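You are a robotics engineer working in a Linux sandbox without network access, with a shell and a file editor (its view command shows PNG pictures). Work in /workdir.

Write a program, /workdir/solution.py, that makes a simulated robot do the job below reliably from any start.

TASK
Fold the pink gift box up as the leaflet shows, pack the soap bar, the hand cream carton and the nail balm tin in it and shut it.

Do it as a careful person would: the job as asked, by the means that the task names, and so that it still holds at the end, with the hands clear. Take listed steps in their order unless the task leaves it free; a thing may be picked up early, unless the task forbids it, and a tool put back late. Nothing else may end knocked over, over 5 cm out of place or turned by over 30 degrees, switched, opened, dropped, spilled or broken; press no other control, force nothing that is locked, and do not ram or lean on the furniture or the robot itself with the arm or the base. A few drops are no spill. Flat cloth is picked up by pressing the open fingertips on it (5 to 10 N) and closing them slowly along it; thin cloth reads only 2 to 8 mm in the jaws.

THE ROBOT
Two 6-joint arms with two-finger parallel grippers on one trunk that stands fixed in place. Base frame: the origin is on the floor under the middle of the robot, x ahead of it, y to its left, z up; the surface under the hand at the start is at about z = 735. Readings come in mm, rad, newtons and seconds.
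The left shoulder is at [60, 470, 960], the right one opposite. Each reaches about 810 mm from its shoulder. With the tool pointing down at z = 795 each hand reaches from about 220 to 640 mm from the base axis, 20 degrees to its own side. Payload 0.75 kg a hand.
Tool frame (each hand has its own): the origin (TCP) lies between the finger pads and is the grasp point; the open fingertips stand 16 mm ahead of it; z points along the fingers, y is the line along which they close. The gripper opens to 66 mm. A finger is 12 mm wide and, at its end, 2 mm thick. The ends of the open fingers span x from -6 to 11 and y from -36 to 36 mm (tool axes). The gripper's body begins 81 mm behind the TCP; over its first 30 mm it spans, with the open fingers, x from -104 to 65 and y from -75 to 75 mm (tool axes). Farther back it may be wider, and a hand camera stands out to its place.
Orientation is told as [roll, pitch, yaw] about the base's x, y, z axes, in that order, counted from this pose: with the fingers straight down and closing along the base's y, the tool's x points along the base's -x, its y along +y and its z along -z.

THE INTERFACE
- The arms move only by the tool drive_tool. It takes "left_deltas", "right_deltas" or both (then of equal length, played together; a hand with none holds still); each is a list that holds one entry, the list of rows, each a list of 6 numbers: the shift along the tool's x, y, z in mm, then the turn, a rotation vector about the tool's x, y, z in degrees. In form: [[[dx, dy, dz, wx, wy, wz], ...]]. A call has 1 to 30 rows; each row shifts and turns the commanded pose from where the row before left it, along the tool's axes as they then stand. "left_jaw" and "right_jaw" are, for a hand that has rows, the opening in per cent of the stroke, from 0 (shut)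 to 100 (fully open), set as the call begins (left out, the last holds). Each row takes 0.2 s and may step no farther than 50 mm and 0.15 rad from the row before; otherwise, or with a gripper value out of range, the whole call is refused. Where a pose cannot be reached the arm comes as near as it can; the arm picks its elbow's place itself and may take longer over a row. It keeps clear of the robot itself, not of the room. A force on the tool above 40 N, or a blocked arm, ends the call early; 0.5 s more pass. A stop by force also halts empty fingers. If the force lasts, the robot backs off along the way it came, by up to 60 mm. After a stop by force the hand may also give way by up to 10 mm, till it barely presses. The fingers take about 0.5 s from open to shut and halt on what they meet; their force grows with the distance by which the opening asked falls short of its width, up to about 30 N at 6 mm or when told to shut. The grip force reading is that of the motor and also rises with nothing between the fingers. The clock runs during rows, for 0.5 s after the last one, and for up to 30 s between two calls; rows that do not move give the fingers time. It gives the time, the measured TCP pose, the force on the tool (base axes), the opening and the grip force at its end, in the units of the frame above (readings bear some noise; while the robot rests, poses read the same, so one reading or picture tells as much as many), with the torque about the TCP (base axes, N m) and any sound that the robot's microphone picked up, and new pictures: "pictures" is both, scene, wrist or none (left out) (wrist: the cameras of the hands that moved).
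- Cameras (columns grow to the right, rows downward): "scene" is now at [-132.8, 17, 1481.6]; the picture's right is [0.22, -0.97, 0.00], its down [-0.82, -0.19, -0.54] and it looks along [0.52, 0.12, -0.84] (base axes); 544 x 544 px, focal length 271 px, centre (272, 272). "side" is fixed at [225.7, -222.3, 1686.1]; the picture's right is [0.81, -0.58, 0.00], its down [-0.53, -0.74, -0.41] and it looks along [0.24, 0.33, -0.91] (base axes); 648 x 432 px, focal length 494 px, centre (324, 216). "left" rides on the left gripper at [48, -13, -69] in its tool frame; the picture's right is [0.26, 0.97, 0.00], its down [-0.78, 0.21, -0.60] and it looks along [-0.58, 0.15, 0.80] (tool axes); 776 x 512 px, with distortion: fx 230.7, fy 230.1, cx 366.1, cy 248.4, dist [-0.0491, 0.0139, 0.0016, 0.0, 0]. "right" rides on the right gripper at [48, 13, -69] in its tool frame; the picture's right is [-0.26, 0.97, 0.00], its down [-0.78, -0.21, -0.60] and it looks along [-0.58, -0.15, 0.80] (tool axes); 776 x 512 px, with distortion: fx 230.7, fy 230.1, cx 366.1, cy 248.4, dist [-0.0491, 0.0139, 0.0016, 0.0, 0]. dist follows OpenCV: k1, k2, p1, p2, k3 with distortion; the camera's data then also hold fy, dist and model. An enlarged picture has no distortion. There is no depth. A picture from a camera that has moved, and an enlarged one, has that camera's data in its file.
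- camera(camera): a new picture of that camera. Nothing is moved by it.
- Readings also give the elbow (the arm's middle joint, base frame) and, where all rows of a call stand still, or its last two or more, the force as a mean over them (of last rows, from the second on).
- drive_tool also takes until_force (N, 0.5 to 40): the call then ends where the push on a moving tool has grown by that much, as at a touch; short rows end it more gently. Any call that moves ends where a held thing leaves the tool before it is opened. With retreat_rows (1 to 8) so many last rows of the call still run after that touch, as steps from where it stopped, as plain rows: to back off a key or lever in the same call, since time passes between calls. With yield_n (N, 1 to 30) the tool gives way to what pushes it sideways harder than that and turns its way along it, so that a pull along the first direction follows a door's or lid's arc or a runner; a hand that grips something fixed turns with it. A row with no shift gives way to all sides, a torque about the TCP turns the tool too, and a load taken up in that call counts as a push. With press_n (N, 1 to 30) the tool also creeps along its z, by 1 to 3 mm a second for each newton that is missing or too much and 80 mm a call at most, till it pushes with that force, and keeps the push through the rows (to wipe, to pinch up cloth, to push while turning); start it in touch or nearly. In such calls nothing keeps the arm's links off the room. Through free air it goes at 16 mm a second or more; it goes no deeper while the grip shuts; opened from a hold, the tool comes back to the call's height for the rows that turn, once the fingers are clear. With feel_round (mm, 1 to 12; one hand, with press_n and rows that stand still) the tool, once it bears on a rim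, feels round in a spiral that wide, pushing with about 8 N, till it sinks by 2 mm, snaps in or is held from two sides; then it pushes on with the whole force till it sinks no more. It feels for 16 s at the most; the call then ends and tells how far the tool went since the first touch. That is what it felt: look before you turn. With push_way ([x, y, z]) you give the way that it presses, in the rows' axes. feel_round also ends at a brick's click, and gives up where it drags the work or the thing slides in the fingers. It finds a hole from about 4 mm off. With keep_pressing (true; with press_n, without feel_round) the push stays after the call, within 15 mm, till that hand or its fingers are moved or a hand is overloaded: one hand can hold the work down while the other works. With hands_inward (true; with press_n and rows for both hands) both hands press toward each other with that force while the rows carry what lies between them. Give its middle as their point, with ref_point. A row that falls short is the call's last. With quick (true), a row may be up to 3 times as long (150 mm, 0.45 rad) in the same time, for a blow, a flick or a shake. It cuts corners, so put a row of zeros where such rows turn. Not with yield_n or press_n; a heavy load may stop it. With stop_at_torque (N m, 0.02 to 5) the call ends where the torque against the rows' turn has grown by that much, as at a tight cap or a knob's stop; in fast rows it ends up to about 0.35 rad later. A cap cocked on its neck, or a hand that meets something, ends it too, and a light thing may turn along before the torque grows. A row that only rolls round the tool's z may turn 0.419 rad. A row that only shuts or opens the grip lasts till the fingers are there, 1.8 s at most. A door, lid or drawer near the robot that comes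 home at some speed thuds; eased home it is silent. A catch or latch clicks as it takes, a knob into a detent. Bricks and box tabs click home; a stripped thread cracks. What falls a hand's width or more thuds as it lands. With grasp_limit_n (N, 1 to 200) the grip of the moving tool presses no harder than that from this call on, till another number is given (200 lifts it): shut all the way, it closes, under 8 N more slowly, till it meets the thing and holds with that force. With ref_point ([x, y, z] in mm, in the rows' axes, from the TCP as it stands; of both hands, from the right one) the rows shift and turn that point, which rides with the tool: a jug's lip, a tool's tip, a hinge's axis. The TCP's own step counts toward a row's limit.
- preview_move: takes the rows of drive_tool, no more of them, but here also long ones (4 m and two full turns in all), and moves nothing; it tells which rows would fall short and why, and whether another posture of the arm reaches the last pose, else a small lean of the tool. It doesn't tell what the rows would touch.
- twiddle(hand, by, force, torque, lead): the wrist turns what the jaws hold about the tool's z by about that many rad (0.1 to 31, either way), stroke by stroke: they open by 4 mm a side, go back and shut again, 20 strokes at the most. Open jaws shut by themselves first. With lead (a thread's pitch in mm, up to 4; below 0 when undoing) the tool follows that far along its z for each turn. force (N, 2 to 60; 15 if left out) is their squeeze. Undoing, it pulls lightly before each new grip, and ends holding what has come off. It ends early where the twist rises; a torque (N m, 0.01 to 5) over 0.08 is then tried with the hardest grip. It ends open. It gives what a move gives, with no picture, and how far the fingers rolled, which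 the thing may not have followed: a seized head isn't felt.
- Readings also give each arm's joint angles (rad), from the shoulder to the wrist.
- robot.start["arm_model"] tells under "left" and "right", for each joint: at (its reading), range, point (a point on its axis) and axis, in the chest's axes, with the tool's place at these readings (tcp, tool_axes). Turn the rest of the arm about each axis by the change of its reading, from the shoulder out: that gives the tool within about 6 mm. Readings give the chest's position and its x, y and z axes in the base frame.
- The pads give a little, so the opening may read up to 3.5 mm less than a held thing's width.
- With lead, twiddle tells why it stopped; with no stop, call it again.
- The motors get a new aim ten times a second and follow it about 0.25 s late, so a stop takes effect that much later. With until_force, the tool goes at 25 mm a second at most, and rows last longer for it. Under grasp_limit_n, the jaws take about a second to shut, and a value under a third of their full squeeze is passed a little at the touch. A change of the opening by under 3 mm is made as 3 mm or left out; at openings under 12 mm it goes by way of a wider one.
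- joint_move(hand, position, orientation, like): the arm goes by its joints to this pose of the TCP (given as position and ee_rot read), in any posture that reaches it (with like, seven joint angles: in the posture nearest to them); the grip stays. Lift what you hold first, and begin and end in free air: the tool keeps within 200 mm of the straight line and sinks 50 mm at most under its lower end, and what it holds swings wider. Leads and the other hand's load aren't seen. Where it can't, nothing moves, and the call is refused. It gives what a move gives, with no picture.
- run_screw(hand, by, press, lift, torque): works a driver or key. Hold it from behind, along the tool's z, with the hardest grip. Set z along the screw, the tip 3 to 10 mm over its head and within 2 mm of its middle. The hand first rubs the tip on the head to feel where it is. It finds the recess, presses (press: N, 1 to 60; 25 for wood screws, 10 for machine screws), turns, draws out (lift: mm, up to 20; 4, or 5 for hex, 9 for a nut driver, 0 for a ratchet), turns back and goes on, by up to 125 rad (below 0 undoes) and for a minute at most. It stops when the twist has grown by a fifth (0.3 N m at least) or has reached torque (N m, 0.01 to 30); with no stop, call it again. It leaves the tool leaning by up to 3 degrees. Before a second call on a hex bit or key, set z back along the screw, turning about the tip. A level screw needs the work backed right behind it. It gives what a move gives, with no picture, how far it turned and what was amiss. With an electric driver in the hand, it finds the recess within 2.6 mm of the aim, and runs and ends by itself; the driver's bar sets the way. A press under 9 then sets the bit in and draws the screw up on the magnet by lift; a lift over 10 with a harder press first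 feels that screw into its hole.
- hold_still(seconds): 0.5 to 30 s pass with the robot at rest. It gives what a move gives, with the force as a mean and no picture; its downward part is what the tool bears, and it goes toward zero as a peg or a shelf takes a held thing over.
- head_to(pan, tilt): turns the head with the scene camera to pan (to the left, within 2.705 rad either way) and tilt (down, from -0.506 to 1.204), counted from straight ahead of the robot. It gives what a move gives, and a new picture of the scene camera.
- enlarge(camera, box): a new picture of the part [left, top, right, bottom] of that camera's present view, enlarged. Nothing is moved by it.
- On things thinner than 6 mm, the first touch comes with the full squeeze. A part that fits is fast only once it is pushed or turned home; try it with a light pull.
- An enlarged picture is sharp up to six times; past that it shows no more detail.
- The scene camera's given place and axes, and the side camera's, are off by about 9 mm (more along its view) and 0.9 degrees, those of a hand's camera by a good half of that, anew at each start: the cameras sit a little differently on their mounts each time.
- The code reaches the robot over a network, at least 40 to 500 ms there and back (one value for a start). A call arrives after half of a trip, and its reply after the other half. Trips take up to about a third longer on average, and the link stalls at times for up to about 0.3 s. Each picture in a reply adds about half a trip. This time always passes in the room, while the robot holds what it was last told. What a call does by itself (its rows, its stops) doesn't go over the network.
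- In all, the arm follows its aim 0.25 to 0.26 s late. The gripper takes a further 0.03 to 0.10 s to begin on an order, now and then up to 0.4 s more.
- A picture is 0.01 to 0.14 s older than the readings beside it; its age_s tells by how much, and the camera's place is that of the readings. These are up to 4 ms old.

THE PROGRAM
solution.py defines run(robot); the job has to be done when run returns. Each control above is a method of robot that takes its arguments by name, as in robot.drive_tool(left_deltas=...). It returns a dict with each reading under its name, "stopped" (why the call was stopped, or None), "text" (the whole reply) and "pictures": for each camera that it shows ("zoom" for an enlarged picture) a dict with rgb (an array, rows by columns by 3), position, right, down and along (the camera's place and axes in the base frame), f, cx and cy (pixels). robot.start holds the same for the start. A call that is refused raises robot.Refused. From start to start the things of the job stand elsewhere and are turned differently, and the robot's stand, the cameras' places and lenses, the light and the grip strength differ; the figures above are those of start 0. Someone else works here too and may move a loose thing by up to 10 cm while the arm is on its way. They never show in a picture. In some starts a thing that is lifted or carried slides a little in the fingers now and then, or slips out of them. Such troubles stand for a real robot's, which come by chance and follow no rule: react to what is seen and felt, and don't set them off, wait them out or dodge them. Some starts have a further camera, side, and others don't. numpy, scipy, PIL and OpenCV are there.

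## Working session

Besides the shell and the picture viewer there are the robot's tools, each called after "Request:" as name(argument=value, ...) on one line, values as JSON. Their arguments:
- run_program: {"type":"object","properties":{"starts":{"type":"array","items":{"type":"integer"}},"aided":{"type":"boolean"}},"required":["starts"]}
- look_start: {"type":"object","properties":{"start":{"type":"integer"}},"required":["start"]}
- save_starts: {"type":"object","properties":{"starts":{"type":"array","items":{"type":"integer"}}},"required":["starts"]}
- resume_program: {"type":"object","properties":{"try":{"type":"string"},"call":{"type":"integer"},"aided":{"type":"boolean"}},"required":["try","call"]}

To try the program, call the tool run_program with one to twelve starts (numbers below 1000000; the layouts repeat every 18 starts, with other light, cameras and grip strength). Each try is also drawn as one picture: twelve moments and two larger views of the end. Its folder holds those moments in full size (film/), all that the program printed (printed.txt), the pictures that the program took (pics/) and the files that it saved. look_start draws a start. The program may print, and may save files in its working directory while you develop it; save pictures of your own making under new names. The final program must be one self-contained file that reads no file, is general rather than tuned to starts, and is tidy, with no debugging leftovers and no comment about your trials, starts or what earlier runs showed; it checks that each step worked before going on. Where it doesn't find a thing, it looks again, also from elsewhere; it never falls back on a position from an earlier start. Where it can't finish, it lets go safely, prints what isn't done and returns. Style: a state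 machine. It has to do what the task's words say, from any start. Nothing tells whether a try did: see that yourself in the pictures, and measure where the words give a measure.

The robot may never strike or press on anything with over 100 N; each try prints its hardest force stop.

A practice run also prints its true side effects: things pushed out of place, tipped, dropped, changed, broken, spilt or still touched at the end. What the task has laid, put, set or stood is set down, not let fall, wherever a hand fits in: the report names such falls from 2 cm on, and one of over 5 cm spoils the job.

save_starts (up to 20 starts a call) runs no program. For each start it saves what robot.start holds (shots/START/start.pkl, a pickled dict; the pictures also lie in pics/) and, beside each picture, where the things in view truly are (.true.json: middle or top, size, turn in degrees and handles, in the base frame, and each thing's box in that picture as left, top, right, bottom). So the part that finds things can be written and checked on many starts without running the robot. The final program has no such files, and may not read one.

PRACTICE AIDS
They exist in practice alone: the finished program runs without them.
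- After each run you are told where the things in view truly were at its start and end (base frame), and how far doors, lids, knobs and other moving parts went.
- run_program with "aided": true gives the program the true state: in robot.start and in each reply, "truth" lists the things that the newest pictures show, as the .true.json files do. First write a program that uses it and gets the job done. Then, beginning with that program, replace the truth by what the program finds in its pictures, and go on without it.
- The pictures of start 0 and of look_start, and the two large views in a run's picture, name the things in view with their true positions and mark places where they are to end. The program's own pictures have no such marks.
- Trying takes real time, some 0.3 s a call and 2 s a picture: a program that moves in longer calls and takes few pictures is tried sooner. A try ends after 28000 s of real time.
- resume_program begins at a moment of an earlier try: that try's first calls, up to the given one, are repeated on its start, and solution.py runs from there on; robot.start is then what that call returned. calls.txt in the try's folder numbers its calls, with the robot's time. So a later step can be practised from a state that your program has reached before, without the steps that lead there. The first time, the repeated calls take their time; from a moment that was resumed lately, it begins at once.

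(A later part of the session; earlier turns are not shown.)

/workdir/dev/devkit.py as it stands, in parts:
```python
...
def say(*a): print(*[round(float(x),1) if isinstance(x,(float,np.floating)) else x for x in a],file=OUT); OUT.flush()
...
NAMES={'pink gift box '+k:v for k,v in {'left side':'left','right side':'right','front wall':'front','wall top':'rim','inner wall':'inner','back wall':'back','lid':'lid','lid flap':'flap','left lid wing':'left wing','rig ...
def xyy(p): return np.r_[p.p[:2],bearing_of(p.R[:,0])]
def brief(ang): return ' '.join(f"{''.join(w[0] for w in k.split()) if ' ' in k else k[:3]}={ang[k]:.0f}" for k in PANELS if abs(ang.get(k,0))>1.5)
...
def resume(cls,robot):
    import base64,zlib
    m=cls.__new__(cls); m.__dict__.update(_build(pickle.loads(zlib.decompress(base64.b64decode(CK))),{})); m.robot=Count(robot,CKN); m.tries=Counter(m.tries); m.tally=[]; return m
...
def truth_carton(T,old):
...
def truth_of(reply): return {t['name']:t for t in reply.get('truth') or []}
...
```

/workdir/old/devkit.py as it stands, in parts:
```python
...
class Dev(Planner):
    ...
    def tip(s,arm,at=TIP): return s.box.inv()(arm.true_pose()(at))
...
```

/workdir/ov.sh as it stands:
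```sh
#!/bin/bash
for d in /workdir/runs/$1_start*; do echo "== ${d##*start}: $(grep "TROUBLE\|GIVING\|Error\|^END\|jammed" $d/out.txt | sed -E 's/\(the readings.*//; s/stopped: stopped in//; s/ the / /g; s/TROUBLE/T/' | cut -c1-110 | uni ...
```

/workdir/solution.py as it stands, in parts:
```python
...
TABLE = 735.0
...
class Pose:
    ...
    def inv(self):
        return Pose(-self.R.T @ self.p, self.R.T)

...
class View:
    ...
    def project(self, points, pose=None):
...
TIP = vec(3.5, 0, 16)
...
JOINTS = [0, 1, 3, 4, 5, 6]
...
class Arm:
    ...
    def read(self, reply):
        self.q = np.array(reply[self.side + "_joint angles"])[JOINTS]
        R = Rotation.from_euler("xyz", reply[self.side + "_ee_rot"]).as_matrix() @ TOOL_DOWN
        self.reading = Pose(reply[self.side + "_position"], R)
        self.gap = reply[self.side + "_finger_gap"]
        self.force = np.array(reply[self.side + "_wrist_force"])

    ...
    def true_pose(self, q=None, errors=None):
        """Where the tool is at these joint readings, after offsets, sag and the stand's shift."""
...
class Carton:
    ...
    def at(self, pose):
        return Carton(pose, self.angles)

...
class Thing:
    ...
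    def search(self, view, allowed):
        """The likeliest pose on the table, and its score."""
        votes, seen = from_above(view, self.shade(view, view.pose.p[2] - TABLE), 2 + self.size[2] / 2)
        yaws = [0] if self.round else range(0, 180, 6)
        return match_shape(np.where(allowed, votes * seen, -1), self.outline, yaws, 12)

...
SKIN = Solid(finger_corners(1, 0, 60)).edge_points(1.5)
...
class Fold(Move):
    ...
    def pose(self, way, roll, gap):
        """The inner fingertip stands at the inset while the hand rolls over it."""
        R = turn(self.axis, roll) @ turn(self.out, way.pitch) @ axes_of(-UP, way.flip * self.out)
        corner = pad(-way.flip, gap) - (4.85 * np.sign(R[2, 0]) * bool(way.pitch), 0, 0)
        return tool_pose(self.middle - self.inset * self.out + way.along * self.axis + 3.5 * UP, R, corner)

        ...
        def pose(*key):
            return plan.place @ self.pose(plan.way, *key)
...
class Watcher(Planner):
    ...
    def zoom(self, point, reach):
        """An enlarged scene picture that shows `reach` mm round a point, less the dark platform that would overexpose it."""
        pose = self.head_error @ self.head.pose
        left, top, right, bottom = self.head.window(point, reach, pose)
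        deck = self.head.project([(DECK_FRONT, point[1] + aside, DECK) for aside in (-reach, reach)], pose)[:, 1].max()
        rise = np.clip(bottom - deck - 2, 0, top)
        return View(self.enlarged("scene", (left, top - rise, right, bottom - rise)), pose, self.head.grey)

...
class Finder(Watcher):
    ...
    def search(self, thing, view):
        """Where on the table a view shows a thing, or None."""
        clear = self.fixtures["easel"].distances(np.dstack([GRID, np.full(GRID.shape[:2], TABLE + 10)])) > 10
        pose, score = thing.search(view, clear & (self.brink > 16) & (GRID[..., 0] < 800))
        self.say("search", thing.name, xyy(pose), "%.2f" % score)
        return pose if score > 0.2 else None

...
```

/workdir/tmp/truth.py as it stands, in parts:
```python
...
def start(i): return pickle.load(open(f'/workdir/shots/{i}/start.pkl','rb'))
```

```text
truly, at the end (base frame, mm): pink gift box middle [362.0, 169.0, 736.0], turned -44.0 degrees; soap bar middle [334.0, 195.0, 747.0], turned -42.0 degrees; pink gift box inside top [362.0, 170.0, 737.0], turned -44.0 degrees; hand cream carton middle [372.0, 162.0, 747.0], turned 43.0 degrees; nail balm tin middle [402.0, 131.0, 746.0], turned -100.0 degrees; pink gift box left back ear middle [359.0, 251.0, 762.0], turned to 89.5 degrees (shut 90.0, open 0.0); pink gift box left lid wing middle [305.0, 226.0, 768.0], turned to 95.1 degrees (shut 90.0, open 0.0); pink gift box left side middle [299.0, 228.0, 762.0], turned to 89.4 degrees (shut 90.0, open 0.0); pink gift box back wall middle [403.0, 213.0, 762.0], turned to 87.7 degrees (shut 90.0, open 0.0); pink gift box lid middle [365.0, 173.0, 787.0], turned to 92.9 degrees (shut 90.0, open 0.0); pink gift box left front ear middle [281.0, 166.0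, 762.0], turned to 89.6 degrees (shut 90.0, open 0.0); pink gift box wall top middle [322.0, 127.0, 788.0], turned to 90.2 degrees (shut 90.0, open 0.0); pink gift box right back ear middle [444.0, 170.0, 762.0], turned to 89.5 degrees (shut 90.0, open 0.0); pink gift box lid flap middle [326.0, 131.0, 765.0], turned to 87.0 degrees (shut 90.0, open 0.0); pink gift box inner wall middle [324.0, 129.0, 762.0], turned to 89.0 degrees (shut 90.0, open 0.0); pink gift box front wall middle [320.0, 125.0, 762.0], turned to 89.5 degrees (shut 90.0, open 0.0)
truly, parts that move: pink gift box back wall turns from 90 (shut) to 0 (open) degrees: -0 at the start, -1.4 to 90.5 on the way, 87.7 at the end; pink gift box lid turns from 90 (shut) to 0 (open) degrees: -0 at the start, -0.4 to 92.9 on the way, 92.9 at the end; pink gift box right front ear turns from 90 (shut) to 0 (open) degrees: -0 at the start, -7.4 to 147.6 on the way, 89.6 at the end; pink gift box right back ear turns from 90 (shut) to 0 (open) degrees: 0 at the start, -7.5 to 148.6 on the way, 89.5 at the end; pink gift box left back ear turns from 90 (shut) to 0 (open) degrees: 0 at the start, -27.7 to 147.4 on the way, 89.5 at the end; pink gift box right side turns from 90 (shut) to 0 (open) degrees: -0 at the start, -0 to 143.9 on the way, 89.4 at the end; pink gift box inner wall turns from 90 (shut) to 0 (open) degrees: -0 at the start, -0 to 95.4 on the way, 89 at the end; pink gift box right lid wing turns from 90 (shut) to 0 (open) degrees: 0 at the start, 0 to 158.4 on the way, 94.5 at the end
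```

```bash
cd /workdir; echo == 81; grep -v stroke runs/071_start81/out.txt | tail -22 | cut -c1-150; echo == 85; grep -v stroke runs/071_start85/out.txt | tail -36 | cut -c1-150 | grep -v -E "^ +(File|\^|state|self|if s)"
```

```text
== 81
station [339.  76. -44.] 0.1 0.5 0.2 1664
   637 t=1280 cpu=92 move the box left 0.2 {} [-86  31  64] [ 0.  -0.4]
  -> moved [-1.  -2.9 -0.4] 0.87  | err [ 0.5  0.3 -0.1] lbe=-3
fold the left wing costs 0.5
Traceback (most recent call last):
  File "solution.py", line 2532, in run
    try: drive(j,j.survey)
         ~~~~~^^^^^^^^^^^^
  File "solution.py", line 2513, in drive
    state,trouble=state(),None
                  ~~~~~^^
  File "solution.py", line 2329, in fold_wings_and_flap
    self.attempt(*moves)
    ~~~~~~~~~~~~^^^^^^^^
  File "solution.py", line 2164, in attempt
    self.report(plans)
    ~~~~~~~~~~~^^^^^^^
  File "solution.py", line 2445, in report
    if s.tally.count(s.what)>(12 if 'move the box'==s.what else 4 if isinstance(plans[0].move,Fold) else 2): raise RuntimeError('too many tries')
                                                                                                             ^^^^^^^^^^^^^^^^^^^^^^^^^^^^^^^^^^^^
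RuntimeError: too many tries

== 85
   503 t=1057 cpu=84 hold the box down left 0.2 {} [-70  84   7] [-0.1 -0.2]
   503 t=1057 cpu=84 hold the box down left 2.2 {} [-70 -56  60] [ 0.2 -0.1]
     pinched gap 22.7 F [-2.2 -3.3 12. ]
TROUBLE 525 the front wall isn't between the jaws
  -> moved [-1.3  4.6 -0.9] 0.87 fro=51 rim=90 inn=5 rig=88 | err [3.3 0.2 0.4] rim=55 inn=-61
roll the front wall in costs 3.6
   533 t=1112 cpu=91 roll the front wall in right 0.0 {} [ 40 -71  64] [0. 0.]
   533 t=1112 cpu=91 hold the box down left 0.2 {} [-70  84   7] [-0.1 -0.2]
   533 t=1112 cpu=91 hold the box down left 2.8 {} [-70 -56  60] [ 0.2 -0.1]
FORCE 550 right [ -9.4 -17.9  27. ]
     pinched gap 35.4 F [ 4.3 -2.7  8.7]
TROUBLE 555 the front wall isn't between the jaws
  -> moved [ 8.2 19.   6.4] 0.84 fro=36 | err [3.1 0.1 0.3] 
roll the front wall in costs 7.5
station [339. 172. -76.] 0.3 3.7 0.1 1664
   563 t=1174 cpu=105 move the box left 0.1 {} [87  0 37] [-0.  -0.2]
  -> moved [-0.9 -1.6  0.4] 0.91 rbe=85 | err [0.3 0.1 0. ] lfe=4 lbe=-3
roll the front wall in costs 3.7
Traceback (most recent call last):
RuntimeError: too many tries
```

```bash
cd /workdir; echo == 88; grep -v stroke runs/071_start88/out.txt | tail -40 | cut -c1-150 | grep -v -E "^ +(File|\^|state|self|if s)"; echo == 91;  grep -A14 -m1 "shut the lid [lr]" runs/071_start91/out.txt | cut -c1-130; for s in 82 83 84 86 87 89 95 97; do grep -E "^ +(ready|in|off) " runs/071_start$s/out.txt | sed -E 's/lw=[0-9]+ rw=[0-9]+ //; s/ +/ /g' | tr '\n' '|'; echo; done
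```

```text
== 88
   455 t=964 cpu=125 hold the box down left 0.2 {} [63 81  8] [-0.1 -0.2]
    hover 260 0.81 [ 4.7 -3.  -0. ] err [2.5 0.2 0. ]
HALT 469 stopped in row 2 (right hand): the held thing left the tool; the commanded pose is now the measured one []
HALT 472 stopped in row 3 (right hand): the held thing left the tool; the commanded pose is now the measured one []
     bent gap 6.5 F [-0.7 -4.2  1.7]
  -> moved [ 5.   2.  -1.2] 0.89 fro=22 rim=61 | err [2.2 0.  0. ] 
roll the front wall in costs 4.4
   485 t=1042 cpu=129 roll the front wall in right 1.6 {} [  40 -137   46] [0. 0.]
   485 t=1042 cpu=129 hold the box down left 0.2 {} [-66  80   8] [-0.1 -0.2]
   485 t=1042 cpu=129 hold the box down left 1.3 {} [-70 -56  60] [ 0.2 -0.1]
FORCE 502 right [ -5.9 -12.1  32. ]
HALT 503 stopped in row 2 (right hand): the force on the tool passed its limit at 46 N (the readings are from after the stop); the commanded pose is n
TROUBLE 503 the right hand was stopped: stopped in row 2 (right hand): the force on the tool passed its limit at 46 N (the readings are from after the
  -> moved [7.4 2.2 0.7] 0.88 fro=42 rim=69 | err [2.1 0.2 0.1] 
roll the front wall in costs 4.4
   511 t=1090 cpu=136 roll the front wall in right 2.2 {} [  40 -100   69] [0. 0.]
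   511 t=1090 cpu=136 hold the box down left 0.1 {} [-65  90   6] [0. 0.]
   511 t=1090 cpu=136 hold the box down left 0.5 {} [-70 -56  60] [ 0.2 -0.1]
HALT 529 stopped in row 2 (right hand): the force on the tool passed its limit at 43 N (the readings are from after the stop); the commanded pose is n
TROUBLE 529 the right hand was stopped: stopped in row 2 (right hand): the force on the tool passed its limit at 43 N (the readings are from after the
  -> moved [1.7 0.9 1.1] 0.87 fro=47 | err [ 2.  -0.1  0.1] 
roll the front wall in costs 4.4
Traceback (most recent call last):
RuntimeError: too many tries

== 91
   1141 t=1950 cpu=131 shut the lid left 1.3 {} [  0 211  70] [ 0.  -0.3]
   1141 t=1950 cpu=131 tuck the flap in right 1.7 {} [  0 -89  84] [0.  0.6]
   1141 t=1950 cpu=131 hold the box down right 2.3 {} [ 75 -40  60] [-0.8  0.4]
    hover 582 0.82 [-0.2  0.8  0.3] err [0.7 1.8 0.1]
     ajar bac=90 lid=55 fla=68 lw=96 rw=96 [-1.  -1.8  0.3] [ 75.4 -40.4  55.5]
     ready bac=90 lid=55 fla=68 lw=96 rw=96 [-0.7 -3.1  0.2] [  1.2 -88.9  83.2]
     in bac=90 lid=52 fla=98 lw=96 rw=96 [-0.4 -2.9 -0.4] [  1.1 -55.3  62.9]
     off bac=90 lid=70 fla=-2 lw=96 rw=96 [-0.5 -3.7 -0.7] [ -2.4 -91.1  98.9]
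  -> moved [-1.   0.3 -0.2] 0.88 bac=82 lid=51 fla=12 lbe=90 | err [1.1 3.2 0.1] fla=3
shut the lid costs 1.8
   1203 t=2049 cpu=139 shut the lid left 0.5 {} [ 0 48 90] [ 0.  -0.6]
   1203 t=2049 cpu=139 tuck the flap in right 1.9 {} [  0 -93 126] [0.  0.6]
     ajar bac=85 lid=67 fla=9 lw=95 rw=96 [-1.1 -3.2  0. ] [ 339.9 -391.3  266.3]
     ready bac=85 lid=67 fla=9 lw=95 rw=96 [-1.1 -3.1  0. ] [  0.  -92.7 127.2]
     in bac=87 lid=77 fla=43 lw=95 rw=96 [-0.4 30.8 -0.6] [  1.  -52.5  66.9]
 ready bac=90 lid=58 fla=66 [-1.8 -4.7 -1.2] [ 0.9 -92.6 87.3]| in bac=90 lid=58 fla=112 [-1.5 -4.6 -1.7] [ -1.3 -52.5 66. ]| off bac=89 lid=79 fla=97 [-1.9 -3.7 -0.5] [ -0.2 -93.8 90.2]|
 ready bac=90 lid=58 fla=67 [ 0.6 -3.8 0. ] [ 1.5 -90.6 86.1]| in bac=90 lid=58 fla=109 [ 1. -4.2 0.2] [ 0.4 -53.3 65.6]| off bac=88 lid=78 fla=97 [ 1. -5. -0.1] [ 0.8 -95. 92.4]|
 ready bac=90 lid=57 fla=68 [ 0.4 -2.7 0.5] [ 21.7 -90.3 81.2]| in bac=90 lid=56 fla=107 [ 0.8 -3. 0.8] [ 20. -53.3 64.3]| off bac=90 lid=75 fla=99 [ 0.8 -3.1 0.8] [ 21. -92.9 92.3]|
 ready bac=90 lid=61 fla=69 [ 4.4 -8.4 2.8] [-21. -90.5 86.1]| in bac=90 lid=62 fla=121 [ 3.8 -7.6 1. ] [-19.5 -51.9 67.1]| off bac=90 lid=82 fla=96 [ 2.5 -6.6 0.1] [-21. -96.4 89.2]|
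 ready bac=90 lid=60 fla=69 [ 0.3 -3.2 0.1] [ 2.6 -88. 80.7]| in bac=90 lid=62 fla=115 [-0. -3.3 -0.1] [ 1.4 -50.6 69.1]| off bac=89 lid=76 fla=98 [-0.1 -3.7 -0.2] [ -1.6 -95.9 91.1]| ready bac=87 lid=79 fla=95 [ 0.4 -6.2 -1.5] [ 0.8 -76.6 70.8]| in bac=86 lid=68 fla=104 [ 1.6 -2.2 -0.4] [ -0.2 -52.1 67.9]| off bac=88 lid=82 fla=95 [ 0.2 1.4 -0.4] [ -0. -96.3 90.8]|
 ready bac=90 lid=58 fla=70 [-0.2 -2. 0.2] [ 2.6 -89.3 84. ]| in bac=90 lid=58 fla=108 [-0.1 -1.9 -0.1] [ -0.9 -53.3 64.9]| off bac=87 lid=79 fla=96 [-0.3 -1.7 0. ] [ -1. -94.9 92.9]|
 ready bac=90 lid=61 fla=67 [-0.7 -2.1 0.7] [ 1.8 -89.2 87.8]| in bac=90 lid=62 fla=112 [-0.8 -2.1 0.6] [ 1.1 -52.1 67.1]| off bac=89 lid=79 fla=97 [-0.4 -2.2 0.3] [ 1.7 -97.4 86.4]|
 ready bac=90 lid=58 fla=65 [-0.1 -2.5 0.6] [ 1.7 -90.1 83.6]| in bac=90 lid=58 fla=108 [-0.1 -2.7 0.5] [ -0.3 -54. 64.4]| off bac=89 lid=75 fla=99 [-0.3 -2.9 0.4] [ 0. -91.9 98.7]|
```

```bash
cd /workdir; for d in runs/070_start* runs/071_start*; do echo -n "${d: -2} "; awk '/cpu=.* (raise the front|bend the front|roll the front)/{w=substr($4,1,4); for(i=5;i<=NF;i++) if($i=="left"||$i=="right"){w=w" "substr($i,1,1)$(i+1)}; on=1; next} on&&/bent gap|pinched gap/{w=w" g"$3} on&&/hover/{s=$0; sub(/.*hover [0-9]+ [0-9.]+ /,"",s); sub(/ err.*/,"",s); w=w" h"s} on&&/-> moved/{s=$0; sub(/ *-> moved /,"",s); sub(/ \| err/," e",s); gsub(/ (lbe|rbe|lfe|rfe|lef|rig)=-?[0-9]+/,"",s); if(w ~ /^roll/ && s ~ /fro=90/) s="ok"; printf "%s %s | ",w,s; on=0}' $d/out.txt | sed -E 's/ +/ /g; s/\[ /[/g'; echo; done
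```

```text
67 rais l3.5 [2.3 -0.8 0.4] 0.86 fro=36 e [2.4 0.5 0.1] | bend r1.6 h[3.3 -2.8 -0.3] g16.7 [3.2 -10.4 1.6] 0.84 rim=53 e [2.1 0.3 -0.1] | roll r0.0 h[1. -1.2 0. ] g6.1 ok | 
70 rais l2.9 [0.8 0.1 0.4] 0.89 fro=37 e [1.5 0.4 0. ] | bend r6.1 g6.8 [0.8 0.7 -1. ] 0.83 fro=31 rim=51 e [3.4 -0.2 0.3] | roll r2.7 h[1.1 -1.1 -0.1] g6.0 ok | 
71 rais l2.8 [1.3 -0.9 0.2] 0.83 fro=36 e [0.5 0.5 -0. ] | bend r1.7 h[2. -1.4 -0.3] g7.9 [1.9 -2.4 0.1] 0.84 rim=46 e [1.4 0.2 -0. ] | roll r0.0 g6.2 ok | 
72 rais l2.9 [-1.4 -2.2 -0. ] 0.88 fro=35 e [1.2 0.5 0.1] | bend r0.9 h[2. -0.9 -0. ] g6.7 [2.3 -2.6 0.4] 0.83 rim=48 e [2.3 0.4 0.1] | roll r0.3 g6.2 ok | 
73 rais l2.4 [0.1 -2. 0.1] 0.85 fro=37 e [0.2 0.9 0.2] | bend r6.9 h[4. 3.4 0.2] g12.2 [5.5 0.8 -0. ] 0.88 fro=50 rim=8 e [0.1 0.8 0.2] fro=12 rim=-20 | bend r5.8 h[2.4 1.8 -0.3] g7.3 [2.5 6.1 0.2] 0.86 fro=34 rim=45 e [-0.2 1.1 0.2] | roll r0.5 g5.9 ok | 
74 rais l2.9 [5. -14.3 1.4] 0.87 e [1.5 0.9 0.1] | rais l3.3 [1.7 0.4 0.1] 0.89 fro=37 e [1.6 0.8 -0.1] | bend r0.7 g11.5 [-2.5 -7.1 -0.9] 0.88 rim=22 e [1.6 1.1 0.1] | bend r0.5 g7.6 [-0.4 -0.5 -0.2] 0.90 rim=43 e [1.5 0.9 0. ] | roll r0.3 h[1.2 -0. 0. ] g5.9 ok | 
75 rais l3.1 [0.4 1. 0. ] 0.89 fro=38 e [0.4 0.4 -0. ] | bend r1.1 g13.5 [0.8 -7.6 -1. ] 0.89 rim=41 e [0.2 0.6 -0.2] | roll r0.4 g6.0 ok | 
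76 rais l3.3 [-0.7 -2.3 -0.1] 0.89 fro=36 e [0.6 0.9 -0.1] | bend r1.9 h[0.5 -1.5 -0.1] g8.4 [-1.2 -1.3 -0.2] 0.89 rim=50 e [2. 0. -0.1] | roll r2.6 g6.2 ok | 
77 rais l2.6 [0.2 0.5 0.1] 0.83 fro=37 e [0.1 -1. -0.7] | bend r2.8 h[1. 0.7 0. ] g7.6 [0.7 0.7 -0.4] 0.85 rim=45 e [0.8 -0.9 -0.7] | roll r0.3 g6.2 ok | 
78 rais l2.9 [3.6 -0.4 0. ] 0.88 fro=37 e [0.4 1.1 -0.1] | bend r1.3 g7.4 [0.8 -2.8 -0.4] 0.90 rim=47 e [1.1 1.3 0. ] | roll r0.3 h[2. -0.3 -0. ] g6.0 ok | 
79 rais l3.6 [0.7 -1.6 0.4] 0.67 fro=26 e [1.2 1.9 -0.5] bac=-8 | 
80 rais l2.7 [0.6 -0.1 0.5] 0.90 fro=37 e [1.2 0.8 0. ] | bend r5.1 g7.0 [-0.5 0.4 0.3] 0.82 rim=52 e [2.2 0.3 0.2] | roll r2.8 g6.2 ok | 
81 rais l3.5 [1.1 -1.1 -0.2] 0.90 fro=37 e [0.8 0.8 -0.1] | bend r1.4 g7.2 [-0.8 -1.2 -0.6] 0.90 rim=50 e [1.1 0.7 -0. ] | roll r0.3 g6.1 ok | 
82 rais l3.1 [1.1 0.1 -0. ] 0.87 fro=39 e [0.4 0.6 -0.2] | bend r0.5 h[1.5 0.3 -0.1] g8.0 [0.6 -4.2 -0.5] 0.87 rim=51 e [0.5 0.6 -0.3] | roll r0.0 g6.0 ok | 
83 rais l2.7 [-0.4 0.3 0. ] 0.89 fro=37 e [-0. 0.1 0.2] | bend r0.9 g7.3 [-1.2 -4.1 -1.3] 0.89 rim=51 e [0.8 0.6 0.1] | roll r0.3 h[1.1 -0.5 0.1] g6.0 ok | 
84 rais l3.6 [0.4 -0.4 0.2] 0.89 fro=36 e [0.8 0.6 -0.1] | bend r1.8 g11.8 [-1. -8.2 1.2] 0.85 rim=27 e [0.9 0.7 -0.1] | roll r0.0 g6.1 ok | 
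85 rais l3.5 [1.9 0.2 0.1] 0.85 fro=37 e [1.3 0.3 0.2] | bend r1.9 h[2. -2. -0.3] g8.3 [2.5 -5.5 0.9] 0.89 rim=52 e [2.2 0.2 0.2] | roll r0.0 g22.7 [-1.3 4.6 -0.9] 0.87 fro=51 rim=90 inn=5 e [3.3 0.2 0.4] rim=55 inn=-61 | roll r0.0 g35.4 [8.2 19. 6.4] 0.84 fro=36 e [3.1 0.1 0.3] | 
86 rais r2.8 [-1.2 0.3 -0.7] 0.75 fro=37 e [-1.6 0. -0. ] | bend l0.7 g6.6 [0.1 0.5 -0.1] 0.80 rim=42 e [-1.6 0.1 0.1] | roll l0.0 h[-2.2 0.3 0.1] g6.1 ok | 
87 rais l3.1 [0.2 -1.7 0.2] 0.91 fro=35 e [0.8 0.2 0. ] | bend l1.0 g8.0 [0.2 -3.1 0.6] 0.86 rim=50 e [-0.6 0.1 0.1] | roll l0.0 g5.9 ok | roll l0.0 g5.9 [1.3 0.4 0.2] 0.79 e [-1. 0.7 -0.1] | 
88 rais l2.9 [2. -1. 0.5] 0.86 fro=37 e [1.8 0.1 0.2] | bend r8.1 h[3.8 -2.3 -0.1] g8.1 [3.8 -3.6 -0.3] 0.76 fro=62 e [2. 0.2 0. ] | bend r7.1 h[4.7 -3. -0. ] g6.5 [5. 2. -1.2] 0.89 fro=22 rim=61 e [2.2 0. 0. ] | roll r1.6 [7.4 2.2 0.7] 0.88 fro=42 rim=69 e [2.1 0.2 0.1] | roll r2.2 [1.7 0.9 1.1] 0.87 fro=47 e [2. -0.1 0.1] | 
89 rais l3.1 [-2. -0.3 -0.1] 0.92 fro=38 e [0.8 0.3 -0. ] | bend r1.8 h[1.9 -1.1 -0.2] g9.0 [2. -2.5 0.4] 0.85 rim=53 e [1.8 0.4 0.1] | roll r0.0 h[0.9 -0.9 0. ] g6.2 ok | 
91 rais l2.4 [1. -1.2 0. ] 0.85 fro=39 e [-0.2 0.8 0. ] | bend r6.8 h[1.3 1.7 -0.3] g11.8 [1.2 1. -0.3] 0.91 rim=46 e [-0.2 0.3 0. ] | roll r0.5 g6.2 ok | 
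95 rais l2.7 [1.9 1.3 0.2] 0.82 fro=35 e [0.2 0.2 -0.1] | bend r2.9 g12.2 [1.1 -8.3 -1. ] 0.83 rim=36 e [0. -0.1 -0.1] | roll r0.3 g6.1 ok | 
97 rais l5.0 [0.2 -1.3 -0. ] 0.89 fro=37 e [1.3 0.8 -0. ] | bend r1.9 h[1.3 -1. -0.2] g10.8 [-0.5 -9.2 0.7] 0.85 rim=19 e [1.3 0.7 0. ] | bend r1.2 g9.3 [-0.3 0.1 0.2] 0.82 rim=47 e [1.4 0.6 0. ] | roll r0.0 g6.2 ok | 
```

```bash
cd /workdir; grep -E "^cal" runs/071_start88/out.txt | tail -1 | cut -c1-150; grep -E "^cal" runs/071_start85/out.txt | tail -1| cut -c1-150; grep -v stroke runs/071_start88/out.txt | grep -B12 -A12 -m1 "bend the front wall's top right" | cut -c1-140;  grep -v stroke runs/071_start85/out.txt | grep -B3 -A9 -m1 "bend the front wall's top right" | cut -c1-140; sed -n '495,504p' runs/071_start88/calls.txt | cut -c1-260; ls runs/071_start88/pics | wc -l
```

```text
cal right [ 0.2 -2.  -1.1] [0.8 1.2 1.2 0.8 1.6 1.  1.5 1.  0.8 1.2 2.4 0.9]
cal right [-0.  -0.7 -0.6] [1.4 1.1 1.5 1.2 1.4 1.2 1.7 0.6 0.9 1.6 0.5]
   373 t=737 cpu=66 fold the right front ear left 0.7 {} [ 91 -94  36] [-0.1  0. ]
   373 t=737 cpu=66 hold the box down right 1.6 {} [ -69 -146   10] [-0.3  0.5]
    hover 485 0.89 [ 0.4  1.1 -0. ] err [2.2 0.3 0.2]
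  -> moved [ 2.2  0.1 -0.7] 0.91 rfe=88 | err [2.1 0.7 0.2] 
raise the front wall costs 2.9
   397 t=796 cpu=69 raise the front wall left 2.9 {} [89  0 37] [-0.1 -0.8]
  -> moved [ 2.  -1.   0.5] 0.86 fro=37 | err [1.8 0.1 0.2] 
bend the front wall's top costs inf
station [315.  76. -12.] 2.6 7.4 0.1 1664
   414 t=841 cpu=89 move the box left 0.1 {} [89  0 37] [-0.1 -0.2]
  -> moved [0.1 2.7 0.4] 0.84  | err [2.1 0.3 0.2] 
bend the front wall's top costs 8.2
   428 t=887 cpu=105 bend the front wall's top right 8.1 {'flip': 1} [ -28 -133   50] [0.2 0. ]
   428 t=887 cpu=105 hold the box down left 0.2 {} [68 81  7] [-0.1 -0.2]
    hover 242 0.83 [ 3.8 -2.3 -0.1] err [2.6 0.4 0.2]
     bent gap 8.1 F [-0.9 -7.2  3.4]
  -> moved [ 3.8 -3.6 -0.3] 0.76 fro=62 | err [2.  0.2 0. ] 
bend the front wall's top costs 7.2
   455 t=964 cpu=125 bend the front wall's top right 7.1 {'flip': 1} [-28 -96  86] [0.2 0.2]
   455 t=964 cpu=125 hold the box down left 0.2 {} [63 81  8] [-0.1 -0.2]
    hover 260 0.81 [ 4.7 -3.  -0. ] err [2.5 0.2 0. ]
HALT 469 stopped in row 2 (right hand): the held thing left the tool; the commanded pose is now the measured one []
HALT 472 stopped in row 3 (right hand): the held thing left the tool; the commanded pose is now the measured one []
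     bent gap 6.5 F [-0.7 -4.2  1.7]
  -> moved [ 5.   2.  -1.2] 0.89 fro=22 rim=61 | err [2.2 0.  0. ] 
   461 t=959 cpu=77 move the box right 1.0 {} [96  0 35] [-0.3  0.5]
  -> moved [1.8 0.2 0.3] 0.90  | err [2.5 0.2 0.1] 
bend the front wall's top costs 2.0
   476 t=994 cpu=80 bend the front wall's top right 1.9 {'flip': 1} [ -20 -135   53] [0.  0.2]
   476 t=994 cpu=80 hold the box down left 0.2 {} [65 80  8] [-0.  -0.3]
    hover 317 0.83 [ 2.  -2.  -0.3] err [3.  0.2 0.1]
     bent gap 8.3 F [-1.  -6.7  4.2]
  -> moved [ 2.5 -5.5  0.9] 0.89 rim=52 | err [2.2 0.2 0.2] 
roll the front wall in costs 3.3
   503 t=1057 cpu=84 roll the front wall in right 0.0 {} [  40 -129   60] [0. 0.]
   503 t=1057 cpu=84 hold the box down left 0.2 {} [-70  84   7] [-0.1 -0.2]
   503 t=1057 cpu=84 hold the box down left 2.2 {} [-70 -56  60] [ 0.2 -0.1]
     pinched gap 22.7 F [-2.2 -3.3 12. ]
495 1065.0 s drive_tool
496 1066.0 s drive_tool
497 1067.2 s drive_tool
498 1068.5 s drive_tool
499 1069.8 s drive_tool
500 1070.8 s drive_tool
501 1071.8 s drive_tool
502 1072.8 s drive_tool
503 1073.9 s drive_tool
504 1075.3 s drive_tool
206
```

```bash
cd /workdir; cat src/b_arm.py
```

```text
# ---------------------------------------------------------------- arms

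TIP = vec(3.5, 0, 16)
WRIST = vec(0, 0, -100)
FULL_GAP = 66.0
JOINTS = [0, 1, 3, 4, 5, 6]
STIFFNESS = vec(250, 250, 230, 50, 120, 30) * 1000.0
FRICTION_LAG = vec(2.9, 13, 7, 2.5, 3.5, 2.3) / 1000.0
SHOULDER_FRICTION = 13.0
ERROR_SPREAD = np.r_[[0.03] * 6, [8.0] * 3, [0.006] * 3, [0.004] * 4, [0.6] * 3, [0.005] * 3]


class Arm:
    """Kinematics of one arm, the errors of its readings and the friction lag of its joints."""

    def __init__(self, side, start):
        model = start["arm_model"][side]
        chest = Pose(start["chest position"], np.array(start["chest axes"]).T)
        self.side = side
        self.sign = 1 if side == "left" else -1
        self.zero = np.array(model["at"])[JOINTS]
        self.limits = np.array(model["range"])[JOINTS]
        self.pivots = chest(np.array(model["point"])[JOINTS])
        self.axes = unit(np.array(model["axis"])[JOINTS] @ chest.R.T)
        self.tool = chest @ Pose(model["tcp"], Rotation.from_matrix(np.array(model["tool_axes"]).T).as_matrix())
        self.errors = np.zeros(len(ERROR_SPREAD))
        self.mount = self.lens = None
        self.droop = np.zeros(6)
        self.laden = False
        self.read(start)
        self.come_to_rest()

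    def read(self, reply):
        self.q = np.array(reply[self.side + "_joint angles"])[JOINTS]
        R = Rotation.from_euler("xyz", reply[self.side + "_ee_rot"]).as_matrix() @ TOOL_DOWN
        self.reading = Pose(reply[self.side + "_position"], R)
        self.gap = reply[self.side + "_finger_gap"]
        self.force = np.array(reply[self.side + "_wrist_force"])

    def come_to_rest(self):
        """Forgets the last move. `aim` is the commanded pose, from which the next rows count."""
        self.aim = self.reading
        self.q_goal = self.q.copy()
        self.heading = np.zeros(6)
        self.push = np.zeros(3)

    def frames(self, q):
        R, t = np.eye(3), np.zeros(3)
        pivots, axes = np.empty((6, 3)), np.empty((6, 3))
        for i in range(6):
            pivots[i], axes[i] = R @ self.pivots[i] + t, R @ self.axes[i]
            step = rot(self.axes[i] * (q[i] - self.zero[i]))
            t = t + R @ (self.pivots[i] - step @ self.pivots[i])
            R = R @ step
        return Pose(t, R) @ self.tool, pivots, axes

    def jacobian(self, q):
        pose, pivots, axes = self.frames(q)
        return pose, np.vstack([np.cross(axes, pose.p - pivots).T, axes.T])

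    def true_pose(self, q=None, errors=None):
        """Where the tool is at these joint readings, after offsets, sag and the stand's shift."""
        q = self.q if q is None else q
        errors = self.errors if errors is None else errors
        pose, pivots, axes = self.frames(q)
        weight_at = pivots[5] * 0.9 + 0.1 * pose.p
        levers = np.cross(weight_at - pivots[1:5], -UP)
        sag = (levers * axes[1:5]).sum(1) / vec(150, 150, 50, 50)
        pose = self.frames(q + errors[:6] + np.r_[0, errors[12:16] * sag, 0])[0]
        stand = rot(errors[9:12])
        return Pose(self.pivots[1] + errors[6:9] + stand @ (pose.p - self.pivots[1]), stand @ pose.R)

    def camera_pose(self, q=None, errors=None):
        errors = self.errors if errors is None else errors
        return self.true_pose(q, errors) @ self.mount.nudged(errors[16:])

    def solve(self, goal, q, true=True):
        """Joint readings for a pose, and by how many mm they miss it."""
        weights = vec(1, 1, 1, 200, 200, 200)
        q = np.array(q, float)
        for _ in range(40):
            pose, J = self.jacobian(q)
            miss = (self.true_pose(q) if true else pose).twist_to(goal) * weights
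            if np.abs(miss).max() < 0.03:
                break
            J = J * weights[:, None]
            step = np.linalg.solve(J.T @ J + 4 * np.eye(6), J.T @ miss)
            q = np.clip(q + step * min(1, 0.4 / np.abs(step).max()), self.limits[:, 0], self.limits[:, 1])
        return q, np.linalg.norm(miss)

    def postures(self, p, R):
        """Closed form for many true poses: readings for both bends of the wrist, the wrist's distance, the elbow."""
        upper, fore = self.pivots[2] - self.pivots[1], self.pivots[4] - self.pivots[2]
        a, b = np.linalg.norm(upper), np.linalg.norm(fore)
        ahead0 = unit((upper + fore) * (1, 1, 0))
        bearing0 = np.arctan2(ahead0[1], ahead0[0])
        upper0, fore0 = np.arctan2(upper[2], upper @ ahead0), np.arctan2(fore[2], fore @ ahead0)
        stand = rot(self.errors[9:12])
        R = stand.T @ R
        d = (p - self.pivots[1] - self.errors[6:9]) @ stand - np.linalg.norm(self.tool.p - self.pivots[4]) * R[..., 2]
        span = np.linalg.norm(d, axis=-1)
        bearing, rise = np.arctan2(d[..., 1], d[..., 0]), np.arcsin(d[..., 2] / span)
        upper = rise + np.arccos(np.clip((a * a + span ** 2 - b * b) / (2 * a * span), -1, 1))
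        fore = rise - np.arccos(np.clip((b * b + span ** 2 - a * a) / (2 * b * span), -1, 1))

        def forearm(bearing, rise):
            ahead = np.stack([np.cos(bearing) * np.cos(rise), np.sin(bearing) * np.cos(rise), np.sin(rise)], -1)
            left = np.stack([-np.sin(bearing), np.cos(bearing), 0 * bearing], -1)
            return np.stack([ahead, left, np.cross(ahead, left)], -2)
        straight = forearm(bearing0, fore0) @ self.frames(np.r_[self.zero[:3], 0, 0, 0])[0].R
        M = forearm(bearing, fore) @ R @ straight.T
        q = np.stack([self.zero[0] - self.sign * (bearing - bearing0), self.zero[1] - (upper - upper0),
                      self.zero[2] - (fore - upper) + (fore0 - upper0),
                      -self.sign * np.arctan2(M[..., 1, 0], -M[..., 2, 0]), np.arccos(np.clip(M[..., 0, 0], -1, 1)),
                      -self.sign * np.arctan2(M[..., 0, 1], M[..., 0, 2])], -1)
        q = np.stack([q, q * vec(1, 1, 1, 1, -1, 1) + vec(0, 0, 0, np.pi, 0, np.pi)]) - self.errors[:6]
        elbow = self.pivots[1] + a * forearm(bearing, upper)[..., 0, :]
        return (q + np.pi) % (2 * np.pi) - np.pi, span, elbow

    def aims(self, path, pushes):
        """Poses to command, which lead the path by the friction lag and press with the given forces."""
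        aims = []
        for q, push in zip(path, pushes):
            moving = np.abs(q - self.q_goal) > 0.0008
            self.heading = np.where(moving, np.sign(q - self.q_goal), self.heading)
            self.q_goal = np.where(moving, q, self.q_goal)
            pose, J = self.jacobian(q)
            lag = FRICTION_LAG * vec(1, 0.034 * np.linalg.norm((pose(WRIST) - self.pivots[1])[:2]) / 13, 1, 1, 1, 1)
            if push[2] < -9 and self.heading[1] * J[2, 1] > 0:
                push = push - SHOULDER_FRICTION * UP
            torque = J[:3].T @ push + J[3:].T @ cross(pose.R @ TIP, push)
            aims.append(self.frames(q + self.heading * lag + torque / STIFFNESS)[0].nudged(self.droop))
        self.q_goal, self.push = np.array(path[-1]), np.array(pushes[-1], float)
        return aims

    def learn_droop(self, gain):
        """After a free move: takes up a share of what the tool still misses."""
        miss = self.frames(self.q)[0].twist_to(self.frames(self.q_goal)[0])
        if np.linalg.norm(miss[:3]) < 20:
            self.droop += gain * miss * vec(1, 1, 1, 0.5, 0.5, 0.5)
```

```bash
cd /workdir; cat > mk2.sh <<'EOF'
#!/bin/bash
# mk2.sh experiment.py ck1 ck2 ...
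cat src/[a-z]_*.py dev/devkit.py $1 > solution.py; shift
python3 - "$@" >> solution.py <<'PY'
import base64,sys,re
print('CKS=',[(base64.b64encode(open(f,'rb').read()),int(re.search(r'_(\d+)\.pkl',f).group(1)),re.search(r'ck_(.*)_\d+\.pkl',f).group(1)) for f in sys.argv[1:]])
PY
python3 -m py_compile solution.py
EOF
chmod +x mk2.sh; cat >> dev/devkit.py <<'EOF'
def resume2(cls,robot):
    global CK,CKN
    best=None
    for CK,CKN,st in CKS:
        j=resume(cls,robot); d=sum(np.abs(a.q-np.array(robot.start[s+'_joint angles'])[JOINTS]).sum() for s,a in j.arms.items())
        if best is None or d<best[0]: best=(d,j,getattr(j,st))
    say('resumed',best[0]*1000,best[1].robot.n); return best[1:]
class Steps(Aided):
    def move(s,arm,*poses,**kw):
        try: super().move(arm,*poses,**kw)
        finally:
          if arm.true_pose()(TIP)[2]<TABLE+130:
            v=s.zoom(s.carton.pose((0,-70,50)),110); T=truth_of(s.robot.last); im=v.rgb[...,::-1].copy()
            for sg in(1,-1):
                for p in v.project(arm.true_pose()((SKIN[::2]+(0,arm.gap/2,0))*(1,sg,1))): cv2.circle(im,tuple(np.int32(p)),0,(0,255,0),-1)
            cv2.imwrite(f'snap_{s.robot.n:04d}.png',im)
            c=truth_carton(T,s.carton.at(s.M.inv()@s.carton.pose)); inv=s.carton.pose.inv(); tip=(inv@arm.true_pose())(TIP)
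            say('  ',s.robot.n,arm.side[0],tip.round().astype(int),tip-(inv@arm.true_pose(arm.q_goal))(TIP),'g%.0f'%arm.gap,(inv.R@arm.force).round().astype(int),xyy(inv@s.M@c.pose),brief({NAMES[n]:t['now'] for n,t in T.items() if NAMES.get(n) in('front','rim','inner','left front ear','right front ear')}))
EOF
cat > dev/e7.py <<'EOF'
def run(robot):
    j,st=resume2(Steps,robot)
    try: st()
    except Exception: say(traceback.format_exc()[-200:])
EOF
ls runs/071_start85/ck_fold_front* runs/071_start88/ck_fold_front*; ./mk2.sh dev/e7.py runs/071_start85/ck_fold_front_wall_503.pkl runs/071_start88/ck_fold_front_wall_428.pkl
```

```text
runs/071_start85/ck_fold_front_wall_434.pkl
runs/071_start85/ck_fold_front_wall_446.pkl
runs/071_start85/ck_fold_front_wall_461.pkl
runs/071_start85/ck_fold_front_wall_476.pkl
runs/071_start85/ck_fold_front_wall_503.pkl
runs/071_start85/ck_fold_front_wall_575.pkl
runs/071_start88/ck_fold_front_wall_397.pkl
runs/071_start88/ck_fold_front_wall_414.pkl
runs/071_start88/ck_fold_front_wall_428.pkl
runs/071_start88/ck_fold_front_wall_455.pkl
runs/071_start88/ck_fold_front_wall_485.pkl
```

Request:
resume_program(try="071_start85", call=503, aided=true)

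```text
start 85: the program ran to its end; ended at 1098 s after 39 calls; force stops 0; side effects: gift box front is still touched; gift box inner is still touched; gift box back is still touched; picture: runs/072_start85/film.png
truly, at the start (base frame, mm): pink gift box middle [274.0, 149.0, 736.0], turned -81.0 degrees; soap bar middle [547.0, -80.0, 750.0], turned 82.0 degrees; pink gift box inside top [275.0, 149.0, 737.0], turned -81.0 degrees; hand cream carton middle [526.0, 16.0, 751.0], turned 164.0 degrees; nail balm tin middle [460.0, -58.0, 749.0], turned 76.0 degrees; pink gift box right side middle [293.0, 38.0, 736.0], turned to 0.0 degrees (shut 90.0, open 0.0); pink gift box right back ear middle [376.0, 53.0, 736.0], turned to -0.0 degrees (shut 90.0, open 0.0); pink gift box right front ear middle [207.0, 25.0, 736.0], turned to 0.0 degrees (shut 90.0, open 0.0); gift goods tray middle [513.0, -34.0, 741.0], turned 76.0 degrees; pink gift box back wall middle [359.0, 163.0, 736.0], turned to -0.0 degrees (shut 90.0, open 0.0); pink gift box right lid wing middle [460.0, 77.0, 736.0], turned to -0.1 degrees (shut 90.0, open 0.0); pink gift box lid middle [440.0, 177.0, 736.0], turned to 0.0 degrees (shut 90.0, open 0.0); pink gift box front wall middle [190.0, 135.0, 736.0], turned to 0.0 degrees (shut 90.0, open 0.0); pink gift box left back ear middle [340.0, 273.0, 736.0], turned to -0.0 degrees (shut 90.0, open 0.0); pink gift box left side middle [256.0, 260.0, 736.0], turned to -0.0 degrees (shut 90.0, open 0.0); pink gift box wall top middle [162.0, 130.0, 736.0], turned to 0.0 degrees (shut 90.0, open 0.0)
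truly, at the end (base frame, mm): pink gift box middle [317.0, 40.0, 736.0], turned -11.0 degrees; soap bar middle [549.0, -80.0, 749.0], turned 81.0 degrees; pink gift box inside top [317.0, 41.0, 737.0], turned -11.0 degrees; hand cream carton middle [527.0, 16.0, 749.0], turned 163.0 degrees; nail balm tin middle [461.0, -57.0, 748.0], turned 75.0 degrees; pink gift box right front ear middle [362.0, -23.0, 761.0], turned to 97.3 degrees (shut 90.0, open 0.0); pink gift box left back ear middle [270.0, 108.0, 762.0], turned to 88.0 degrees (shut 90.0, open 0.0); pink gift box wall top middle [306.0, -17.0, 790.0], turned to 28.7 degrees (shut 90.0, open 0.0); pink gift box inner wall middle [310.0, 2.0, 774.0], turned to 105.8 degrees (shut 90.0, open 0.0); pink gift box front wall middle [306.0, -19.0, 762.0], turned to 90.6 degrees (shut 90.0, open 0.0); pink gift box back wall middle [333.0, 124.0, 736.0], turned to 0.0 degrees (shut 90.0, open 0.0); pink gift box right side middle [401.0, 24.0, 762.0], turned to 91.6 degrees (shut 90.0, open 0.0); pink gift box left side middle [232.0, 56.0, 762.0], turned to 88.6 degrees (shut 90.0, open 0.0); pink gift box left lid wing middle [248.0, 227.0, 736.0], turned to 0.3 degrees (shut 90.0, open 0.0); pink gift box lid middle [348.0, 205.0, 736.0], turned to 0.0 degrees (shut 90.0, open 0.0); pink gift box left front ear middle [250.0, -4.0, 762.0], turned to 94.0 degrees (shut 90.0, open 0.0)
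truly, parts that move: pink gift box right side turns from 90 (shut) to 0 (open) degrees: 0 at the start, 0 to 145.5 on the way, 91.6 at the end; pink gift box right back ear turns from 90 (shut) to 0 (open) degrees: -0 at the start, -16.7 to 148.3 on the way, 88 at the end; pink gift box right front ear turns from 90 (shut) to 0 (open) degrees: 0 at the start, -20.4 to 150.4 on the way, 97.3 at the end; pink gift box back wall turns from 90 (shut) to 0 (open) degrees: -0 at the start, -5.4 to 3.3 on the way, 0 at the end; pink gift box right lid wing turns from 90 (shut) to 0 (open) degrees: -0.1 at the start, -0.9 to 0.2 on the way, 0.2 at the end; pink gift box lid turns from 90 (shut) to 0 (open) degrees: 0 at the start, -0.1 to 5.4 on the way, 0 at the end; pink gift box front wall turns from 90 (shut) to 0 (open) degrees: 0 at the start, -1.4 to 90.7 on the way, 90.6 at the end; pink gift box left back ear turns from 90 (shut) to 0 (open) degrees: -0 at the start, -10 to 148.5 on the way, 88 at the end
```

Request:
resume_program(try="071_start88", call=428, aided=true)

```text
start 88: the program ran to its end; ended at 972 s after 45 calls; force stops 0; side effects: none; picture: runs/073_start88/film.png
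truly, at the start (base frame, mm): pink gift box middle [316.0, 256.0, 736.0], turned -66.0 degrees; soap bar middle [522.0, 39.0, 749.0], turned -71.0 degrees; pink gift box inside top [317.0, 256.0, 737.0], turned -66.0 degrees; hand cream carton middle [585.0, -36.0, 749.0], turned 11.0 degrees; nail balm tin middle [609.0, 59.0, 748.0], turned -77.0 degrees; pink gift box left lid wing middle [432.0, 418.0, 736.0], turned to 0.0 degrees (shut 90.0, open 0.0); pink gift box lid middle [470.0, 323.0, 736.0], turned to -0.0 degrees (shut 90.0, open 0.0); pink gift box back wall middle [394.0, 290.0, 736.0], turned to -0.0 degrees (shut 90.0, open 0.0); pink gift box left back ear middle [349.0, 392.0, 736.0], turned to 0.0 degrees (shut 90.0, open 0.0); pink gift box lid flap middle [541.0, 354.0, 736.0], turned to -0.0 degrees (shut 90.0, open 0.0); gift box leaflet middle [601.0, 528.0, 868.0], turned -40.0 degrees; pink gift box left side middle [271.0, 358.0, 736.0], turned to -0.0 degrees (shut 90.0, open 0.0); pink gift box right lid wing middle [513.0, 231.0, 736.0], turned to 0.0 degrees (shut 90.0, open 0.0); pink gift box right back ear middle [439.0, 188.0, 736.0], turned to 0.0 degrees (shut 90.0, open 0.0); pink gift box right side middle [361.0, 153.0, 736.0], turned to -0.0 degrees (shut 90.0, open 0.0); pink gift box front wall middle [237.0, 221.0, 736.0], turned to -0.0 degrees (shut 90.0, open 0.0)
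truly, at the end (base frame, mm): pink gift box middle [313.0, 72.0, 736.0], turned -12.0 degrees; soap bar middle [522.0, 39.0, 749.0], turned -71.0 degrees; pink gift box inside top [313.0, 73.0, 737.0], turned -12.0 degrees; hand cream carton middle [585.0, -36.0, 749.0], turned 11.0 degrees; nail balm tin middle [609.0, 59.0, 748.0], turned -77.0 degrees; pink gift box lid flap middle [364.0, 312.0, 736.0], turned to 0.0 degrees (shut 90.0, open 0.0); pink gift box left lid wing middle [249.0, 260.0, 736.0], turned to 0.3 degrees (shut 90.0, open 0.0); pink gift box lid middle [348.0, 236.0, 736.0], turned to 0.0 degrees (shut 90.0, open 0.0); gift box leaflet middle [601.0, 528.0, 868.0], turned -40.0 degrees; pink gift box right lid wing middle [448.0, 218.0, 736.0], turned to 0.3 degrees (shut 90.0, open 0.0); pink gift box left back ear middle [268.0, 141.0, 762.0], turned to 87.6 degrees (shut 90.0, open 0.0); pink gift box back wall middle [331.0, 156.0, 736.0], turned to -0.0 degrees (shut 90.0, open 0.0); pink gift box right back ear middle [385.0, 116.0, 764.0], turned to 87.8 degrees (shut 90.0, open 0.0); pink gift box left side middle [228.0, 90.0, 762.0], turned to 89.1 degrees (shut 90.0, open 0.0); pink gift box inner wall middle [291.0, -32.0, 796.0], turned to 1.5 degrees (shut 90.0, open 0.0); pink gift box right side middle [400.0, 53.0, 762.0], turned to 84.4 degrees (shut 90.0, open 0.0)
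truly, parts that move: pink gift box left lid wing turns from 90 (shut) to 0 (open) degrees: 0 at the start, 0 to 0.3 on the way, 0.3 at the end; pink gift box lid turns from 90 (shut) to 0 (open) degrees: -0 at the start, -0.1 to 0.2 on the way, 0 at the end; pink gift box back wall turns from 90 (shut) to 0 (open) degrees: -0 at the start, -1.3 to 3.2 on the way, -0 at the end; pink gift box left back ear turns from 90 (shut) to 0 (open) degrees: 0 at the start, -24.9 to 148.1 on the way, 87.6 at the end; pink gift box lid flap turns from 90 (shut) to 0 (open) degrees: -0 at the start, -0 to -0 on the way, 0 at the end; pink gift box left side turns from 90 (shut) to 0 (open) degrees: -0 at the start, -0 to 148.5 on the way, 89.1 at the end; pink gift box right lid wing turns from 90 (shut) to 0 (open) degrees: 0 at the start, 0 to 0.3 on the way, 0.3 at the end; pink gift box right back ear turns from 90 (shut) to 0 (open) degrees: 0 at the start, -13.1 to 148.1 on the way, 87.8 at the end
```

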